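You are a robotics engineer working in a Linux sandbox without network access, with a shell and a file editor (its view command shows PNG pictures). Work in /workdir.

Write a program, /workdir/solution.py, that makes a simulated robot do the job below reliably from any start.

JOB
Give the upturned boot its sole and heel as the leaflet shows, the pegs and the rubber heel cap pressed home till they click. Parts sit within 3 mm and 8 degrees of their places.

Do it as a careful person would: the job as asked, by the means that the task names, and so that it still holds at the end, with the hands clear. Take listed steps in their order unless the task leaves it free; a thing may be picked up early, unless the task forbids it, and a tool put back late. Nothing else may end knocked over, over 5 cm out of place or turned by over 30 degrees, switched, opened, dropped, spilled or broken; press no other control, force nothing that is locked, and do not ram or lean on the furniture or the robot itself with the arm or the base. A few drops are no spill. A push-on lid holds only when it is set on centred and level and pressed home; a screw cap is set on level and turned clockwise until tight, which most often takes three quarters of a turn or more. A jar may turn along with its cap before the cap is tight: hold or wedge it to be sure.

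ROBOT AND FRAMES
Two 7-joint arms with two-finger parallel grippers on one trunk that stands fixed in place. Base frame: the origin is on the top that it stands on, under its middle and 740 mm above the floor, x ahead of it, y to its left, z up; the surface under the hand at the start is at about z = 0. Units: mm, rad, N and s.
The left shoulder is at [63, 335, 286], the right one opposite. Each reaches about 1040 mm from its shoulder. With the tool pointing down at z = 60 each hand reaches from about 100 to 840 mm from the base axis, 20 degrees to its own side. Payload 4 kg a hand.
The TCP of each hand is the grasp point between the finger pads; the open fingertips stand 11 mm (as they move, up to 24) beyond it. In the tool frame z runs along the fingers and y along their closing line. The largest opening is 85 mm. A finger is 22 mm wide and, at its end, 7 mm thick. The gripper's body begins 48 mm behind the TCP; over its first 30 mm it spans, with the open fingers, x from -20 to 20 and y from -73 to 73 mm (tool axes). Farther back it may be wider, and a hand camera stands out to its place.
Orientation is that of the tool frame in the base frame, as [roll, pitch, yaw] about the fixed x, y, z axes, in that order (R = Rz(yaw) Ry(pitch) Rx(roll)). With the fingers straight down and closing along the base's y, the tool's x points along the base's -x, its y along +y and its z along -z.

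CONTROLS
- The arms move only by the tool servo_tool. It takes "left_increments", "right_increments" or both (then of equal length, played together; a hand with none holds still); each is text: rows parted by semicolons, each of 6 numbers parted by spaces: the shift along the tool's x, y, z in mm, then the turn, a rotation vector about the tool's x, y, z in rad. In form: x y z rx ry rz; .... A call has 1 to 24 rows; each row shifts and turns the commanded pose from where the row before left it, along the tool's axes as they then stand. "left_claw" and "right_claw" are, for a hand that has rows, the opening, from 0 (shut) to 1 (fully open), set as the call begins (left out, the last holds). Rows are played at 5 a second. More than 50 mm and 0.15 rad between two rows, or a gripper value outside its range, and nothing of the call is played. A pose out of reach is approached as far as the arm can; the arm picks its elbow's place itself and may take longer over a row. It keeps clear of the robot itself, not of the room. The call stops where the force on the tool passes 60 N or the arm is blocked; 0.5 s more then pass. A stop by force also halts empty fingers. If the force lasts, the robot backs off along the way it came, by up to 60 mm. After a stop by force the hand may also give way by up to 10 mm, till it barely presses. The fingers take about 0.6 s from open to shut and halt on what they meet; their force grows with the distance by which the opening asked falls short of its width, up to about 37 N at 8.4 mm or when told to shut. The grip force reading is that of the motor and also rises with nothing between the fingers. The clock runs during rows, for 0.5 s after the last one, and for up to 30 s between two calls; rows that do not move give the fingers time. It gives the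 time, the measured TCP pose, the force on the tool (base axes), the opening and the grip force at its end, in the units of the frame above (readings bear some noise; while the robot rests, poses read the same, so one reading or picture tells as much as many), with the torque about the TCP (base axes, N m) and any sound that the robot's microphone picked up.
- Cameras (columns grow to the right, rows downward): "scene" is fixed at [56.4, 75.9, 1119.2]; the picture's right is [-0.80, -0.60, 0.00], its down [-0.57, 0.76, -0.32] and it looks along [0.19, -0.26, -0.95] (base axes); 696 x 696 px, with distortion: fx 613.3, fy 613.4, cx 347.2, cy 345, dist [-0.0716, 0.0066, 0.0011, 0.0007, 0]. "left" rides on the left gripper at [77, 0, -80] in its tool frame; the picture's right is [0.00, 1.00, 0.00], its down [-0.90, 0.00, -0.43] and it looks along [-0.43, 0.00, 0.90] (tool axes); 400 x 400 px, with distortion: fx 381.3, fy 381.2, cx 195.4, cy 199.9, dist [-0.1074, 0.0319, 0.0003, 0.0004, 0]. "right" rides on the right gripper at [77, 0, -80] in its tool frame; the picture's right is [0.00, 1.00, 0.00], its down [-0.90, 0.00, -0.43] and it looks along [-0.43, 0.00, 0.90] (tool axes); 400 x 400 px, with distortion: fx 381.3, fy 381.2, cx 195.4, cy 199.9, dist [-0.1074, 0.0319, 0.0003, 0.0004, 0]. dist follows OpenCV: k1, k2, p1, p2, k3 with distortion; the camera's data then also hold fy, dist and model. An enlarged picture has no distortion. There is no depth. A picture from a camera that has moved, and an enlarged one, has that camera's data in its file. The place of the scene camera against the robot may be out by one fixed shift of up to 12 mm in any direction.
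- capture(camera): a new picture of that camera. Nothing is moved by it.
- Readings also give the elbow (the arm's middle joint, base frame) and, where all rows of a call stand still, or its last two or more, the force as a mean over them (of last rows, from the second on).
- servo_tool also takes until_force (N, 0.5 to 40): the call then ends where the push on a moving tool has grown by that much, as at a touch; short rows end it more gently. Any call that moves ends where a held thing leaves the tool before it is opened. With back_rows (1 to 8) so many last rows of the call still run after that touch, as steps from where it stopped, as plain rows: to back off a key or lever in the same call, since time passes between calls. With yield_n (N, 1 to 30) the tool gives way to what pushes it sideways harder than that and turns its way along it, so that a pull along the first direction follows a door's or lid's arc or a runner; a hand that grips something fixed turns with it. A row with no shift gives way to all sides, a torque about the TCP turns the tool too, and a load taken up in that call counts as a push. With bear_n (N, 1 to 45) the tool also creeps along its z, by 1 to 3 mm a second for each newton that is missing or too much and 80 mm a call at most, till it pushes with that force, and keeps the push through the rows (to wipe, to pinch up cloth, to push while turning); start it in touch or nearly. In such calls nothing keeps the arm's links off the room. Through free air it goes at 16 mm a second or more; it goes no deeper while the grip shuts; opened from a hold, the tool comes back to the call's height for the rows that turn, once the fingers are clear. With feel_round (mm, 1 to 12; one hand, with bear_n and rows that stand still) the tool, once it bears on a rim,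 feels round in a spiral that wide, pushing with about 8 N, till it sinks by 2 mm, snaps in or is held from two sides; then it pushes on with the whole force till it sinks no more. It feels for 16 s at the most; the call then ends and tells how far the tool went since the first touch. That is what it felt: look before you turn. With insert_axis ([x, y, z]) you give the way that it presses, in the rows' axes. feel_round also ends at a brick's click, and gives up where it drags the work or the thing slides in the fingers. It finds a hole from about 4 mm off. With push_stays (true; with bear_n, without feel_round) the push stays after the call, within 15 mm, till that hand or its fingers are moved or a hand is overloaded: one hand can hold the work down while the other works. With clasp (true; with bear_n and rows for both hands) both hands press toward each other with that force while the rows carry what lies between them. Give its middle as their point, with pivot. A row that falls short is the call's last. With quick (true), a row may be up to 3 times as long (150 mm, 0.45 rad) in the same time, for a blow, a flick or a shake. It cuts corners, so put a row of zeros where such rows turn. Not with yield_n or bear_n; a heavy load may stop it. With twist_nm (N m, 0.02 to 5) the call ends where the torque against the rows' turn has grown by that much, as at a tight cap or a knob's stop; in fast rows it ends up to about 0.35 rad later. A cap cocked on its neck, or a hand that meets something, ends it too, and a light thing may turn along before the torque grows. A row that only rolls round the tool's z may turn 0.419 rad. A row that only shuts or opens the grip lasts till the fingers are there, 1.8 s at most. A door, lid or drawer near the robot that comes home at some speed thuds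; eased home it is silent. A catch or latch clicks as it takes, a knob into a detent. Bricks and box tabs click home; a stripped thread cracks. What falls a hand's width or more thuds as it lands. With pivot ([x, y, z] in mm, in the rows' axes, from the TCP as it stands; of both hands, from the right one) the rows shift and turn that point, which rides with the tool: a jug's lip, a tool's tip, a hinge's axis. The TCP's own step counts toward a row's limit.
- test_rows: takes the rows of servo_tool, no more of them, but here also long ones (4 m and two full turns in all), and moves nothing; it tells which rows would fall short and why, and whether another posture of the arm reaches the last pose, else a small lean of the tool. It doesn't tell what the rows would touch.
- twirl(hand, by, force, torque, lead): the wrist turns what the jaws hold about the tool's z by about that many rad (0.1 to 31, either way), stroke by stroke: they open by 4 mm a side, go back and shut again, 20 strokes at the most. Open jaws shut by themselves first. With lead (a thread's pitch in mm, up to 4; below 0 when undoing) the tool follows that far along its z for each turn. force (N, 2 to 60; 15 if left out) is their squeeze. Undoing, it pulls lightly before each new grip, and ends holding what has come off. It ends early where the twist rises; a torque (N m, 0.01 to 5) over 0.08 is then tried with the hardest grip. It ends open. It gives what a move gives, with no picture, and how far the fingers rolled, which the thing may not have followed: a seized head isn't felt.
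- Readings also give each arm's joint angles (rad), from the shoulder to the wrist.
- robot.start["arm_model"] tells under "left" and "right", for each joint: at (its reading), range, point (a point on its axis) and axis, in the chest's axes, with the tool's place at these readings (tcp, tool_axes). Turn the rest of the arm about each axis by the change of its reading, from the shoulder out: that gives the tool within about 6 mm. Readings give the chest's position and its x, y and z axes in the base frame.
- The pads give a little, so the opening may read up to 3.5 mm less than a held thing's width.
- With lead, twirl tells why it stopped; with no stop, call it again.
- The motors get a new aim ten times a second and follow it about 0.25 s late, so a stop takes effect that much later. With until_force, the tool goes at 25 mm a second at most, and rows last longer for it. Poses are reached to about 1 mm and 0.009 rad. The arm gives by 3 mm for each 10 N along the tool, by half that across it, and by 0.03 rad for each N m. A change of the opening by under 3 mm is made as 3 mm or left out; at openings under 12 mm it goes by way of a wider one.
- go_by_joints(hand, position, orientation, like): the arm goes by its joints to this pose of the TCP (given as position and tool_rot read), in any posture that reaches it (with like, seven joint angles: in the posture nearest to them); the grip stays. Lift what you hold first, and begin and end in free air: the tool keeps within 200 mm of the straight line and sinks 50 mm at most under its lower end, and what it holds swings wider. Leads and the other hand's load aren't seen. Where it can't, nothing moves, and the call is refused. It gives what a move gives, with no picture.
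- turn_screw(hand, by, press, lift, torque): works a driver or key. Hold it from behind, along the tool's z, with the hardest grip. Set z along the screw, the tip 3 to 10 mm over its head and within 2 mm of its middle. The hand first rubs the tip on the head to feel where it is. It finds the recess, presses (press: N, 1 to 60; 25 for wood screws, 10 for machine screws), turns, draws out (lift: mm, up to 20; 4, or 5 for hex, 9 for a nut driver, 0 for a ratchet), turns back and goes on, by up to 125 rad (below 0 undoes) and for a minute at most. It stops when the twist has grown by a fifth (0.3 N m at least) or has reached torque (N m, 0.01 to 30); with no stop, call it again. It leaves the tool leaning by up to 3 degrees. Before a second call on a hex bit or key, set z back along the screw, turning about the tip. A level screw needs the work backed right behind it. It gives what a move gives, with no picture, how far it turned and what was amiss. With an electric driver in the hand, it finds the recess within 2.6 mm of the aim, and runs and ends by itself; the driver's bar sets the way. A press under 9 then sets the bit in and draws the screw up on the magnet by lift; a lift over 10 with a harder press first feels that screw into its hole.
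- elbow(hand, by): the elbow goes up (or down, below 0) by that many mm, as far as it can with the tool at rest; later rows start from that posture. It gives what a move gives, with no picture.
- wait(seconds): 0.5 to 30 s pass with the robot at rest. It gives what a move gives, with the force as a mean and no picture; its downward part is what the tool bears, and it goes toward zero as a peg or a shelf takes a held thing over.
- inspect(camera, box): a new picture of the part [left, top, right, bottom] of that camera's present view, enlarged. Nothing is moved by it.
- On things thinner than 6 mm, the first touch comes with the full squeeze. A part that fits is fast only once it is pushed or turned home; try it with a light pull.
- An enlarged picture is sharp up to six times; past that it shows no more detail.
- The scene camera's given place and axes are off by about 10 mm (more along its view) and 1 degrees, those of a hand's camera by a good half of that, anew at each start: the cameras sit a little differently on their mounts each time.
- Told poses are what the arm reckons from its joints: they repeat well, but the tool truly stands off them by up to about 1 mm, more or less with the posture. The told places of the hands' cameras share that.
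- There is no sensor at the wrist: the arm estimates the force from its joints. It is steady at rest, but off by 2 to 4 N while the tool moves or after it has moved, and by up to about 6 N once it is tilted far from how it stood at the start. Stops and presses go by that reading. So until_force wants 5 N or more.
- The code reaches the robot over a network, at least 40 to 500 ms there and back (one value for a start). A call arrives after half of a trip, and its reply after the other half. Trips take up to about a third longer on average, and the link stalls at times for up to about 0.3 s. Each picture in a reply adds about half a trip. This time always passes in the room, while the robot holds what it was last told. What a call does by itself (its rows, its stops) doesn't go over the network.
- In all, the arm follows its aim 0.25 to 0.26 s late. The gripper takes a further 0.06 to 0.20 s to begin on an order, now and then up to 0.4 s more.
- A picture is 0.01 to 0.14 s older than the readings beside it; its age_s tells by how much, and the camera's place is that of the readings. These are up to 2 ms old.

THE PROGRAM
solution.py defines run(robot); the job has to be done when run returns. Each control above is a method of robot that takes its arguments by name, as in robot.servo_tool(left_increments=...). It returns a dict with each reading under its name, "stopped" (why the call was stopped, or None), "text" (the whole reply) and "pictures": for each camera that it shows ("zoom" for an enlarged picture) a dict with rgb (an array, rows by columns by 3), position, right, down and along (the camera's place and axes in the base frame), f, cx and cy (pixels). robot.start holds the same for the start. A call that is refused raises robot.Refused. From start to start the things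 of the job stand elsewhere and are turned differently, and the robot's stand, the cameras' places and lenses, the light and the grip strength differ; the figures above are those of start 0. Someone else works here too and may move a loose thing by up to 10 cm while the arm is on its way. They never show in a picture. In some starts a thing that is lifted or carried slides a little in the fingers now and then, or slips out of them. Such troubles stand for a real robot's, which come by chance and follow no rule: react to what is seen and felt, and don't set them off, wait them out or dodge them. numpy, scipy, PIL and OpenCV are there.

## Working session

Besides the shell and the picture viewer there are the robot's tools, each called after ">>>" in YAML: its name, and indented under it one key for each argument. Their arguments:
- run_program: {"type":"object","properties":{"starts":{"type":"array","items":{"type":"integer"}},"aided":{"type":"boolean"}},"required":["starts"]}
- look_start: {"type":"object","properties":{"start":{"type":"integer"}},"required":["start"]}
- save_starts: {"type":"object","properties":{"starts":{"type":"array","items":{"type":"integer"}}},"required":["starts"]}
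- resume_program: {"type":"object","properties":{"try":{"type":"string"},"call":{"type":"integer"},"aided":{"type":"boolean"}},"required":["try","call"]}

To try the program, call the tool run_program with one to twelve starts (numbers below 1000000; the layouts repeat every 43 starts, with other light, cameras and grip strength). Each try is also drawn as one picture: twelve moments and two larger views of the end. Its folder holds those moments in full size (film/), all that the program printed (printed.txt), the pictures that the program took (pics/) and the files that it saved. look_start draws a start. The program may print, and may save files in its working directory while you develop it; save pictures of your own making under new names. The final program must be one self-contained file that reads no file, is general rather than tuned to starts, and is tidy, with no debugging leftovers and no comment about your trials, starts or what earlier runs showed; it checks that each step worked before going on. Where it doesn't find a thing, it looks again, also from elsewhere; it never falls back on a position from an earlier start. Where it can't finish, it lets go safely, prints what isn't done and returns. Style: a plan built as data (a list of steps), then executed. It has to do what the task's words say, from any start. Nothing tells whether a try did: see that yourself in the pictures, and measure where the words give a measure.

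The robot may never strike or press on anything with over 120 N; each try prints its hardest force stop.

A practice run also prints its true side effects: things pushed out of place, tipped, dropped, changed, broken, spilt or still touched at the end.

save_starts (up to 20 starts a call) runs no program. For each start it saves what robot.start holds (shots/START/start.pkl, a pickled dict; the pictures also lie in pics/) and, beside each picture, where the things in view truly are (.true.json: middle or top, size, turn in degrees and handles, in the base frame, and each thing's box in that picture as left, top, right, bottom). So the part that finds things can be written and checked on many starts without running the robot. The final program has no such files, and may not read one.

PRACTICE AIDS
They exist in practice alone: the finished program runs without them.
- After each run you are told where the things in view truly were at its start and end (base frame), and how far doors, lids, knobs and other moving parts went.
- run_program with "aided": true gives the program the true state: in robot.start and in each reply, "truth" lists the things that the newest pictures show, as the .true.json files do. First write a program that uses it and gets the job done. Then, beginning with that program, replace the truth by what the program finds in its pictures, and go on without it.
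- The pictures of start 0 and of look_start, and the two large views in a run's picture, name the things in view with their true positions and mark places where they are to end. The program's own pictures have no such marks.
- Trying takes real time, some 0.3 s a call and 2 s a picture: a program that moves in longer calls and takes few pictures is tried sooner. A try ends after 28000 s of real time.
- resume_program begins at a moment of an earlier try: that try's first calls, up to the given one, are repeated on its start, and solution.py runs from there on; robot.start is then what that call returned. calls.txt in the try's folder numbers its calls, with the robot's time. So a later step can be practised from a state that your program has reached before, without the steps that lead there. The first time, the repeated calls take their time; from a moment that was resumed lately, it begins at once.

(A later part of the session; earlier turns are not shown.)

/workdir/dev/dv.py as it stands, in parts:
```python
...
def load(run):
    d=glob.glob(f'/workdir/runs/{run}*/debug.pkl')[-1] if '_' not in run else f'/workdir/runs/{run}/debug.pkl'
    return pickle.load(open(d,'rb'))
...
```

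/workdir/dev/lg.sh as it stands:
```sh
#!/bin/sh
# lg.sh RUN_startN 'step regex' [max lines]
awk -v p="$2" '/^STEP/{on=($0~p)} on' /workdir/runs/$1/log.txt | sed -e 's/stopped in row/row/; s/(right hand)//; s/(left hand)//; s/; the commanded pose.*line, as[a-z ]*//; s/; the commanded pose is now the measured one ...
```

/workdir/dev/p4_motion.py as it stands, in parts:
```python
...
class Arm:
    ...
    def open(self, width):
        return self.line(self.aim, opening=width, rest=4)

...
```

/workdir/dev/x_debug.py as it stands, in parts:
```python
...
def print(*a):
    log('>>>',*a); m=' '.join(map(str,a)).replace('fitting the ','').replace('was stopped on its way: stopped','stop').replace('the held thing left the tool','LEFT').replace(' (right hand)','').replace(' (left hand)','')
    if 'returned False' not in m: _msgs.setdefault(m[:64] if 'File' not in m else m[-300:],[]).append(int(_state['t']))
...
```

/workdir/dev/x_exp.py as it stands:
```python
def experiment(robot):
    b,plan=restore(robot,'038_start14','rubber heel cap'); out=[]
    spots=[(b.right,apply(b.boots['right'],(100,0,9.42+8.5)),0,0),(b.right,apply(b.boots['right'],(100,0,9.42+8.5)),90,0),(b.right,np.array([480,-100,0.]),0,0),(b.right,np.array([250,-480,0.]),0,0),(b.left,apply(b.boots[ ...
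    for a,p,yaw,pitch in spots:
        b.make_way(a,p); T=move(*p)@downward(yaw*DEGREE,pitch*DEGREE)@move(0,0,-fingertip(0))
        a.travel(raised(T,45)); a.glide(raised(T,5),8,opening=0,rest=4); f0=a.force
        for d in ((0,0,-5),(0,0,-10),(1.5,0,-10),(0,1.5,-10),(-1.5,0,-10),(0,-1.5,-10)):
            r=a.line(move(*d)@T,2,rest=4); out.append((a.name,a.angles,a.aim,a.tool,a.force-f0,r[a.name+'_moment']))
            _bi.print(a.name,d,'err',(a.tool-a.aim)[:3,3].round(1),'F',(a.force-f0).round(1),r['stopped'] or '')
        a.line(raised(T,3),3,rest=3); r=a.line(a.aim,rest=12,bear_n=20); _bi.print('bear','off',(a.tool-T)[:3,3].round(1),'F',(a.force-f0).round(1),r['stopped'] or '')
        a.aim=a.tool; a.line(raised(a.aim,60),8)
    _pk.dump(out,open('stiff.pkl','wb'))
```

```bash
cd /workdir; dev/lg.sh 038_start6 'shank' 100 150 | tail -n +50 | grep -v "^ fit" | head -14; sed -n 155,165p runs/038_start6/calls.txt | cut -c1-200; ls runs/038_start6 runs/038_start3; python3 - <<'E'
import pickle,numpy as np
np.set_printoptions(precision=2,suppress=True)
s=pickle.load(open('/workdir/runs/038_start6/states.pkl','rb'))[1]
print(np.array(s['arm_model']['right']['range']).T)
E
```

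```text
>>> steel shank: set_down
 r travel t394 #157 [ 100. -210. 85.2] err [ 92.25 -67.93 -56.66 -0.64 0.04 -0.13] w11.9 F[ 0. 2. -3.] 
>>> fitting the steel shank: the right arm refused a move: it found no way there; nothing moved
>>> steel shank: set_down
 r travel t400 #160 [ 190. -360. 85.2] err [ 0.16 0.34 0.17 -0.02 -0.08 0.11] w11.9 F[ 2. 2. -1.] 
 r line t404 #161 [ 190. -360. 25.2] err [ 0.34 0.54 -0.36 0.02 -0.08 0.19] w11.9 F[ 1. 3. -0.] {'until_force': 7.0} 
 r line t406 #162 [ 190. -360. 25.2] err [ 0.5 0.63 -0.48 0.02 -0.08 0.19] w20.8 F[ 1. 3. -0.] {'opening': 21.0} 
 r line t408 #163 [ 206.3 -315.1 86. ] err [ 0.48 -0.09 -0.71 0.1 -0.19 0.11] w20.8 F[ 0. 3. -1.] 
>>> steel shank: attempt returned False
 r travel t412 #164 [ 200.6 -351. 128.4] err [-0.03 0.01 -0.15 0.11 -0. -0.21] w20.8 F[ 2. 2. -1.] 
 r line t414 #165 [ 200.6 -351. 128.4] err [-0.33 0.04 -0.16 0.05 0.11 -0.21] w84.8 F[ 2. 2. -1.] {'opening': 85.0} 
 grip right (-15.84 0.00 20.85 | 180.00 -60.00 0.00) pitch 60 cost 0.0 side -1 cpu 0.2
 route right 4 cpu 1.0
 r travel t440 #171 [ 166.6 -423. 63.6] err [-0.06 0.48 -0.43 0.01 0.03 -0.22] w84.8 F[ 1. 0. -1.] 
155 391.5 s servo_tool
156 391.8 s inspect
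157 394.4 s go_by_joints
158 396.6 s wait
159 397.0 s inspect
160 400.1 s go_by_joints
161 404.0 s servo_tool
162 405.9 s servo_tool
163 407.9 s servo_tool
164 411.6 s go_by_joints
165 413.7 s servo_tool
runs/038_start3:
calls.txt
debug.pkl
film
film.png
log.txt
noroute0.pkl
pics
printed.txt
solution.py
states.pkl

runs/038_start6:
calls.txt
debug.pkl
film
film.png
log.txt
pics
printed.txt
solution.py
states.pkl
[[-3.05 -2.2  -3.05  0.03 -3.05 -2.04 -3.05]
 [ 3.05  2.2   3.05  2.53  3.05  2.04  3.05]]
```

```bash
cd /workdir && ls && wc -l dev/p*.py && cat build.sh && cat dev/p1*.py dev/p4*.py
```

```text
__pycache__
build.sh
dev
pics
runs
shots
solution.py
start0
tmp_montage.py
  101 dev/p1_geometry.py
  138 dev/p2_shapes.py
  275 dev/p3_vision.py
  358 dev/p4_motion.py
  148 dev/p5_job.py
  144 dev/p6_parts.py
  455 dev/p7_steps.py
   45 dev/p8_run.py
 1664 total
#!/bin/sh
# build.sh [final|exp]
cd /workdir
case "$1" in
final) cat dev/p[0-8]_*.py > solution.py;;
exp) cat dev/p[0-8]_*.py dev/x_exp.py dev/x_debug.py > solution.py;;
*) cat dev/p[0-8]_*.py dev/x_debug.py > solution.py;;
esac
python3 -m py_compile solution.py && wc -l solution.py
"""Gives the upturned boot its pegs, shank, filler, soles, heel lifts and heel cap.

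The hands' cameras find each part by its colour and outline and measure its pose by its edges. Each part is measured
where it lies, again in the fingers, and once more on the boot. Lengths are in mm, poses are 4 x 4 matrices.
"""
from collections import namedtuple
from itertools import product

import cv2
import numpy as np
from scipy.interpolate import CubicSpline
from scipy.linalg import block_diag
from scipy.ndimage import gaussian_filter1d
from scipy.optimize import least_squares
from scipy.spatial.transform import Rotation


# ---------------------------------------------------------------------------------------------------------- geometry

UP = np.array([0.0, 0.0, 1.0])
DEGREE = np.pi / 180


def first(choice):
    return choice[0]


def length(vectors):
    return np.linalg.norm(vectors, axis=-1)


def unit(vectors):
    return np.asarray(vectors, float) / np.maximum(length(vectors), 1e-9)[..., None]


def turn(vector):
    """The rotation matrix of a rotation vector."""
    return cv2.Rodrigues(np.asarray(vector, float))[0]


def pose(rotation=np.eye(3), position=(0, 0, 0)):
    matrix = np.eye(4)
    matrix[:3, :3], matrix[:3, 3] = rotation, position
    return matrix


def move(x=0.0, y=0.0, z=0.0, roll=0.0, pitch=0.0, yaw=0.0):
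    return pose(turn([0, 0, yaw]) @ turn([0, pitch, 0]) @ turn([roll, 0, 0]), (x, y, z))


def nudge(step):
    """The pose of a shift and a rotation vector."""
    return pose(turn(step[3:]), step[:3])


def inverse(frame):
    return pose(frame[:3, :3].T, -frame[:3, :3].T @ frame[:3, 3])


def apply(frame, points):
    return np.asarray(points, float) @ frame[:3, :3].T + frame[:3, 3]


def gap(start, end):
    """The shift and the rotation vector that lead from one pose to another, in the axes of the first."""
    between = inverse(start) @ end
    return np.r_[between[:3, 3], Rotation.from_matrix(between[:3, :3]).as_rotvec()]


def raised(frame, height):
    return move(z=height) @ frame


def backed(tool, distance):
    return tool @ move(z=-distance)


def heading(frame):
    return np.arctan2(frame[1, 0], frame[0, 0])


def roll_pitch_yaw(frame):
    rest = turn(-heading(frame) * UP) @ frame[:3, :3]
    return np.array([np.arctan2(-rest[1, 2], rest[1, 1]), np.arctan2(-rest[2, 0], rest[0, 0]), heading(frame)])


def downward(yaw=0.0, pitch=0.0):
    """A tool that points down with its camera's side toward yaw; a positive pitch swings the fingers to that side."""
    return move(yaw=yaw, roll=np.pi) @ move(pitch=pitch)


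def box_distance(points, low, high):
    """Signed distance of points from a box."""
    beyond = np.maximum(np.subtract(low, points), np.subtract(points, high))
    return length(np.maximum(beyond, 0)) + np.minimum(beyond.max(-1), 0)


def rod_distance(points, start, end):
    """Distance of points from a straight piece of line."""
    axis, offset = np.subtract(end, start), points - np.asarray(start, float)
    return length(offset - np.clip(offset @ axis / (axis @ axis), 0, 1)[..., None] * axis)


# -------------------------------------------------------------------------------------------------------------- room

CLUTTER = 42.0          # nothing loose on the table stands higher
LEAFLET_WIDTH, LEAFLET_DEPTH, LEAFLET_HEIGHT = 420.0, 193.0, 265.0
PAPER = Colour(0.23, 0.08, 0.7, 0.09, 0.3)


class Room:
    """The obstacles: the robot's own stand, the boot, the leaflet, and walls wherever no table top has been seen."""

    def __init__(self, shoulders):
        self.shoulders = shoulders
        self.boot = self.leaflet = self.walls = None
        self.pegs = []
        self.table = np.array([shoulder[:2] + offset for shoulder in shoulders for offset in ([90, 90], [0, 110])] * 9)
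        self.paper_edge = np.empty((0, 2))
        self.space = None

    def note(self, picture):
        """Takes in where a picture shows bare table, and where white paper borders on it."""
        table = np.uint8(picture.table())
        if table.mean() > 0.04:
            sparse = np.zeros(table.shape, bool)
            sparse[::5, ::5] = True
            bare = cv2.erode(table, np.ones((5, 5))) > 0
            border = (cv2.dilate(np.uint8(bare), np.ones((15, 15))) > 0) & (picture.likeness(PAPER) > 0.5)
            self.table = np.vstack([self.table, picture.ground(bare & sparse)[:, :2]])
            self.paper_edge = np.vstack([self.paper_edge, picture.ground(border)[:, :2]])
        cells = np.uint8(np.histogram2d(*self.table.T, [np.arange(-900, 901, 10)] * 2)[0] > 0)
        self.space = 10 * cv2.distanceTransform(cv2.morphologyEx(cells, cv2.MORPH_CLOSE, np.ones((3, 3))), cv2.DIST_L2, 3)
        if self.boot is not None:
            ahead = heading(self.boot) + np.pi / 2
            angles = ahead + np.arange(-20, 115, 5) * DEGREE
            normals = np.c_[np.cos(angles), np.sin(angles)]
            self.leaflet = self.find_leaflet(ahead) or self.leaflet
            offsets = np.sort(self.table @ normals.T, axis=0)[-8]
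            if self.leaflet is not None:
                frame, right, left = self.leaflet
                back = apply(frame, (LEAFLET_DEPTH - 20, (right + left) / 2, 0))
                offsets = np.maximum(offsets, normals @ back[:2])
            self.walls = normals, offsets

    def find_leaflet(self, ahead):
        """The frame of the leaflet's lower edge, which is the first long white edge behind the boot, and its ends."""
        lines = []
        for yaw in ahead + np.arange(-25, 26) * DEGREE:
            frame = move(*self.boot[:2, 3], yaw=yaw)
            depth, side = ((self.paper_edge - frame[:2, 3]) @ frame[:2, :2]).T
            cells = np.histogram2d(depth, side, [np.arange(100, 480, 4), np.arange(-700, 500, 10)])[0] > 0
            runs = (cells[1:] | cells[:-1]).sum(1)
            lines += [(104 + 4 * index, run, frame) for index, run in enumerate(runs) if run >= 13]
        if not lines:
            return None
        nearest = min(line[0] for line in lines)
        depth, _, frame = max((line for line in lines if line[0] < nearest + 110), key=lambda line: line[1])
        frame = frame @ move(x=depth)
        depth, side = ((self.paper_edge - frame[:2, 3]) @ frame[:2, :2]).T
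        first, middle, last = np.percentile(side[np.abs(depth) < 5], [3, 50, 97])
        depth, side = ((self.table - frame[:2, 3]) @ frame[:2, :2]).T
        beside = side[(depth > 25) & (depth < 70)]
        right = max(beside[beside < middle].max(initial=-np.inf), min(last - LEAFLET_WIDTH, first) - 10)
        left = min(beside[beside > middle].min(initial=np.inf), max(first + LEAFLET_WIDTH, last) + 10)
        return frame, right, left

    def free_space(self, points):
        """How far the bare table reaches round the places under some points."""
        cells = np.clip((points[..., :2] + 900) // 10, 0, len(self.space) - 1).astype(int)
        return self.space[cells[..., 0], cells[..., 1]]

    def boot_distance(self, points):
        if self.boot is None:
            return points[:, 2] - 200
        local = apply(inverse(self.boot), points)
        distances = [box_distance(local, (-25, -55, -150), (144, 55, -131)),
                     box_distance(local, (-17, -32, -150), (80, 32, -1)),
                     box_distance(local, (60, -34, -45), (174, 35, 4))]
        distances += [rod_distance(local, (*hole, 0), (*hole, PEG_TOP - 2)) - PEG_RADIUS for hole in self.pegs]
        return np.min(distances, axis=0)

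    def leaflet_distance(self, points):
        if self.leaflet is None:
            return points[:, 2] - LEAFLET_HEIGHT - 10
        frame, right, left = self.leaflet
        x, y, z = apply(inverse(frame), points).T
        face = (z * LEAFLET_DEPTH - x * LEAFLET_HEIGHT) / np.hypot(LEAFLET_DEPTH, LEAFLET_HEIGHT)
        return np.max([face, z - LEAFLET_HEIGHT, right - y, y - left], axis=0) - 10

    def body_distance(self, points):
        """How far points are from the boot and from the robot's own stand."""
        distances = [rod_distance(points, (0, 0, 0), (0, 0, 70)) - 55,
                     box_distance(points, (-120, -42, 80), (62, 42, 135)),
                     rod_distance(points, (0, 0, 100), (-60, 0, 1100)) - 40]
        distances += [rod_distance(points, shoulder * [1, 1, 0], shoulder) - 76 for shoulder in self.shoulders]
        return np.min(distances + [self.boot_distance(points)] * (self.boot is not None), axis=0)

    def distance(self, points):
        """How far points are from the nearest obstacle."""
        distances = [self.body_distance(points), self.boot_distance(points), self.leaflet_distance(points)]
        if self.walls is not None:
            normals, offsets = self.walls
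            distances.append((offsets - points[:, :2] @ normals.T).min(1))
        return np.min(distances, axis=0)


# -------------------------------------------------------------------------------------------------------------- arms

FULL_OPENING = 85.0
CRUISE = 270.0          # height of the TCP on longer ways
Stop = namedtuple("Stop", "tool angles")


class Trouble(Exception):
    """Something did not go as meant; the step in hand has to start over."""


class Linkage:
    """The joints of one arm."""

    def __init__(self, model, chest):
        self.zero, (self.low, self.high) = np.array(model["at"]), np.array(model["range"]).T
        self.points, self.axes = np.array(model["point"]) + chest, unit(model["axis"])
        self.tool = pose(Rotation.from_matrix(np.transpose(model["tool_axes"])).as_matrix(), model["tcp"] + chest)
        self.shoulder = np.r_[self.points[0, :2], self.points[1, 2]]

    def forward(self, angles):
        """The tool's pose, and a point on and the axis of each joint."""
        rotation, shift = np.eye(3), np.zeros(3)
        points, axes = np.empty((7, 3)), np.empty((7, 3))
        for i in range(7):
            points[i], axes[i] = rotation @ self.points[i] + shift, rotation @ self.axes[i]
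            rotation = turn(axes[i] * (angles[i] - self.zero[i])) @ rotation
            shift = points[i] - rotation @ self.points[i]
        return pose(rotation, shift) @ self.tool, points, axes

    def solve(self, target):
        """Joint angles that reach a pose with the elbow up and some room left in every joint, or None."""
        wrist = target[:3, 3] - 360 * target[:3, 2] - self.shoulder
        angles = np.array([np.sign(self.axes[0, 2]) * np.arctan2(wrist[1], wrist[0]), 0.6, 0, 1.7, 0, 0.84, 0])
        tool, _, axes = self.forward(angles)
        angles[6] = np.arctan2(np.cross(tool[:3, 0], target[:3, 0]) @ axes[6], tool[:3, 0] @ target[:3, 0])
        spare = np.array([0.1, 0.1, 0.1, 0.06, 0.1, 0.08, 0.2])
        low, high, pull = self.low + spare, self.high - spare, np.array([0, 0, 1e-3, 0, 3e-4, 0, 0])
        low[3] = 0.25
        for _ in range(40):
            angles = np.clip(angles, low, high)
            tool, points, axes = self.forward(angles)
            error = np.r_[(target[:3, 3] - tool[:3, 3]) / 300, cv2.Rodrigues(target[:3, :3] @ tool[:3, :3].T)[0][:, 0]]
            slopes = np.c_[np.cross(axes, tool[:3, 3] - points) / 300, axes].T
            stiffness, drive = slopes.T @ slopes + np.diag(pull + 2e-4), slopes.T @ error - pull * angles
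            step = np.linalg.solve(stiffness, drive)
            free = ~((angles <= low) & (step < 0) | (angles >= high) & (step > 0))
            step[:] = 0
            step[free] = np.linalg.solve(stiffness[np.ix_(free, free)], drive[free])
            if np.abs(step).max() < 1e-3:
                break
            angles = angles + step * min(1, 0.4 / np.abs(step).max())
        return np.clip(angles, low, high) if length(error) < 0.006 else None


def hand_balls(width):
    """Balls (x, y, z, radius) that fill a hand at an opening: the ends of its pads, its fingers, then its body."""
    half, tip = width / 2, fingertip(width)
    balls = [(x, side * (half + 4), tip - 4, 4) for x in (-7, 0, 7) for side in (1, -1)]
    for side in (1, -1):
        balls += [(x, side * (half + 7), tip - back, 7) for x in (-5, 5) for back in (13, 24)]
        balls += [(0, side * (half + 13), tip - 40, 17), (0, side * (32 + half / 2), -62, 21)]
    balls += [(0, 0, -72, 26), (0, 0, -112, 42), (0, 0, -160, 44), (0, 0, -210, 45), (0, 0, -260, 48)]
    balls += [(83, 0, -95, 24), (52, 0, -110, 20), (58, 25, -153, 27), (58, -25, -153, 27), (-42, 0, -97, 27)]
    return np.array(balls, float)


PAD_BALLS, FINGER_BALLS = 6, 18
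NO_BALLS = np.empty((0, 4))


def placed(frame, balls):
    return np.c_[apply(frame, balls[:, :3]), balls[:, 3]]


class Arm:
    """One arm with its hand and camera."""

    def __init__(self, robot, name):
        self.robot, self.name, self.lens = robot, name, Lens()
        self.linkage = Linkage(robot.start["arm_model"][name], np.array(robot.start["chest position"]))
        self.room = self.other = None
        self.read(robot.start)
        self.aim = self.tool
        self.clicked = False            # whether something was heard to snap in, and not to pop out again
        self.load = NO_BALLS            # balls that fill what the hand carries
        self.barred = []                # joint angles that the arm has failed to reach
        self.first_view = Picture(robot.start["pictures"][name], self.lens, self.tool, self.width)
        self.told_mount = inverse(self.tool) @ self.first_view.told

    def read(self, reply):
        def reading(key):
            return np.array(reply[f"{self.name}_{key}"])

        self.tool = pose(Rotation.from_euler("xyz", reading("tool_rot")).as_matrix(), reading("position"))
        self.angles, self.width, self.force = reading("joint angles"), float(reading("width")), reading("ft_force")

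    @property
    def mount(self):
        return self.told_mount @ self.lens.error

    def balls(self, angles, width, tool=None, loaded=True):
        """Balls that fill the hand, its load and the arm."""
        reckoned, joints, _ = self.linkage.forward(angles)
        links = np.vstack([np.linspace(joints[1], joints[3], 8)[3:], np.linspace(joints[3], joints[5], 7)[1:],
                           [(2 * joints[5] + joints[6]) / 3]])
        hand = placed(reckoned if tool is None else tool, np.vstack([hand_balls(width), self.load[:len(self.load) * loaded]]))
        return np.vstack([hand, np.c_[links, np.full(len(links), 56)]])

    def gaps(self, balls, floor=CLUTTER, alone=False):
        """The gaps between each ball and the room, a level floor and, unless alone, the other arm."""
        gaps = [self.room.distance(balls[:, :3]), balls[:, 2] - floor]
        if not alone:
            other = self.other.balls(self.other.angles, self.other.width)
            gaps.append((length(balls[:, None, :3] - other[:, :3]) - other[:, 3] - 20).min(1))
        return gaps - balls[:, 3]

    def solve(self, target):
        angles = self.linkage.solve(target)
        return None if angles is None or any(np.abs(angles - other).max() < 0.15 for other in self.barred) else angles

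    def posture(self, target, margin=12):
        """Joint angles for a pose in free air, or None."""
        angles = self.solve(target)
        width = self.width if len(self.load) else FULL_OPENING
        return angles if angles is not None and self.gaps(self.balls(angles, width)).min() > margin else None

    def way_clear(self, start, end, least):
        """Whether the arm keeps some gaps while its joints go straight from one posture to another."""
        postures = np.linspace(start, end, int(np.abs(end - start)[:6].sum() / 0.06 + abs(end - start)[6] / 0.2) + 3)
        way = np.array([self.linkage.forward(angles)[0][:3, 3] for angles in postures])
        if rod_distance(way, way[0], way[-1] + 1e-3).max() > 180 or way[:, 2].min() < min(way[[0, -1], 2]) - 40:
            return False
        return abs(end[0] - start[0]) < 1.7 and all(np.all(self.gaps(self.balls(angles, self.width)) > least)
                                                    for offset in (2, 0, 1, 3) for angles in postures[offset::4])

    def route(self, target):
        """Stops by which the arm gets to a target without touching anything, or None.

        Ways grow from both ends, first straight up and then at random, until two of them can be joined.
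        """
        ends = Stop(self.aim, self.angles), Stop(target, self.solve(target))
        if ends[1].angles is None:
            return None
        least = np.minimum(np.minimum(*[self.gaps(self.balls(end.angles, self.width)) for end in ends]) - 3, 10)
        if self.way_clear(self.angles, ends[1].angles, least):
            return ends[1:]
        trees, chance = [[[end]] for end in ends], np.random.default_rng(0)
        for trial in range(160):
            own, others = trees[trial % 2], trees[1 - trial % 2]
            way = own[chance.integers(len(own)) * (trial > 5)]
            if trial < 6:
                tool = raised(way[-1].tool, max(CRUISE + 80 * (trial // 2 - 1) - way[-1].tool[2, 3], 30))
            else:
                tool = way[-1].tool @ nudge(gap(way[-1].tool, others[0][0].tool) * chance.uniform(-0.1, 0.4))
                tool = move(*chance.normal(20 * UP, 60)) @ tool @ move(yaw=chance.normal(0, 0.5))
            stop = Stop(tool, self.solve(tool))
            if stop.angles is not None and self.way_clear(way[-1].angles, stop.angles, least):
                own.append(way + [stop])
                for other in sorted(others, key=lambda other: (len(other) > 1) * length(other[-1].angles - stop.angles))[:3]:
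                    if self.way_clear(stop.angles, other[-1].angles, least):
                        return (own[-1] + other[::-1])[::1 - 2 * (trial % 2)][1:]
        return None

    def call(self, control, **arguments):
        try:
            reply = getattr(self.robot, control)(**arguments)
        except self.robot.Refused as refusal:
            self.barred += [np.array(arguments["like"])] if "like" in arguments else []
            raise Trouble(f"the {self.name} arm refused a move: {refusal}") from None
        self.read(reply)
        heard = str(reply.get("heard"))
        self.clicked = "snap" in heard or self.clicked and "pop" not in heard
        return reply

    def travel(self, target):
        """Goes to a pose by the joints, round the obstacles."""
        route = self.route(target)
        if route is None:
            raise Trouble(f"the {self.name} arm has no free way")
        for tool, angles in route:
            reply = self.call("go_by_joints", hand=self.name, position=tool[:3, 3].tolist(),
                              orientation=roll_pitch_yaw(tool).tolist(), like=angles.tolist())
            self.aim = self.tool if reply["stopped"] else tool
            if reply["stopped"]:
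                raise Trouble(f"the {self.name} arm was stopped on its way: {reply['stopped']}")

    def line(self, target, step=15.0, rest=0, opening=None, **options):
        """Moves the tool straight to a pose, then rests for some rows. Gives the reply."""
        start, way = self.aim, gap(self.aim, target)
        count = int(np.ceil(max(min(length(way[:3]) / step, 24 - rest), length(way[3:]) / 0.1) - 1e-6))
        poses = [start @ nudge(way * i / count) for i in range(count)] + [target] * (1 + max(rest, count == 0))
        rows = [" ".join(f"{value:.5f}" for value in gap(*pair)) for pair in zip(poses, poses[1:])]
        options[f"{self.name}_increments"] = ";".join(rows)
        if opening is not None:
            options[f"{self.name}_claw"] = min(opening / FULL_OPENING, 1.0)
        reply = self.call("servo_tool", **options)
        self.aim = self.tool if reply["stopped"] else target
        if "now lies on" in str(reply["stopped"]) and count:
            self.aim = start @ nudge(way * (gap(start, self.tool)[:3] @ way[:3]) / (way[:3] @ way[:3]))
        return reply

    def glide(self, target, step=15.0, **options):
        """A straight move that must meet nothing."""
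        reply = self.line(target, step, **options)
        if reply["stopped"]:
            raise Trouble(f"the {self.name} hand was stopped on its way: {reply['stopped']}")
        if length(gap(self.tool, target)[:3]) > 5:
            self.barred.append(self.angles)
            raise Trouble(f"the {self.name} hand did not get where it was sent")

    def open(self, width):
        return self.line(self.aim, opening=width, rest=4)

    def look(self, points=None):
        """A picture by the hand's camera: the whole view, or enlarged round some points."""
        balls = self.other.balls(self.other.angles, self.other.width)
        if points is not None:
            edge, local = len(self.first_view.rgb), apply(inverse(self.tool @ self.mount), points)
            pixels = np.clip(local[:, :2] / np.maximum(local[:, 2:], 1) * self.first_view.focal + self.first_view.centre, 0, edge)
            side = int(max(np.ptp(pixels, axis=0).max() + 16, edge / 6))
            if side < 0.85 * edge:
                corner = np.clip((pixels.min(0) + pixels.max(0) - side) / 2, 0, edge - side).astype(int)
                reply = self.robot.inspect(camera=self.name, box=np.r_[corner, corner + side].tolist())
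                return Picture(reply["pictures"]["zoom"], self.lens, self.tool, self.width, balls)
        reply = self.robot.capture(camera=self.name)
        return Picture(reply["pictures"][self.name], self.lens, self.tool, self.width, balls)

    def viewpoint(self, point, distance, yaw, pitch):
        """The tool's pose from which the camera looks at a point."""
        rotation = downward(yaw, pitch)[:3, :3]
        return pose(rotation, point - rotation @ apply(self.mount, distance * UP))

    def sees(self, tool, point):
        eye = (tool @ self.mount)[:3, 3]
        return self.room.distance(np.linspace(point, eye, 20)[3:]).min() > -5

    def view(self, point, distance, pitches=(20, 0, 40, -20, 55)):
        """Takes the camera to the handiest place from which it has a point in view. Tells whether there is one."""
        choices = []
        for (rank, pitch), yaw in product(enumerate(pitches), heading(self.aim) + np.arange(12) * np.pi / 6):
            tool = self.viewpoint(point, distance, yaw, pitch * DEGREE)
            angles = self.posture(tool) if self.sees(tool, point) else None
            if angles is not None:
                choices.append((np.abs(angles - self.angles).max() + 0.3 * abs(angles[6]) + 1.5 * rank, tool))
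        for _, tool in sorted(choices, key=first)[:6]:
            if self.route(tool):
                self.travel(tool)
                if self.width < FULL_OPENING - 5:
                    self.open(FULL_OPENING)
                return True
        return False
```

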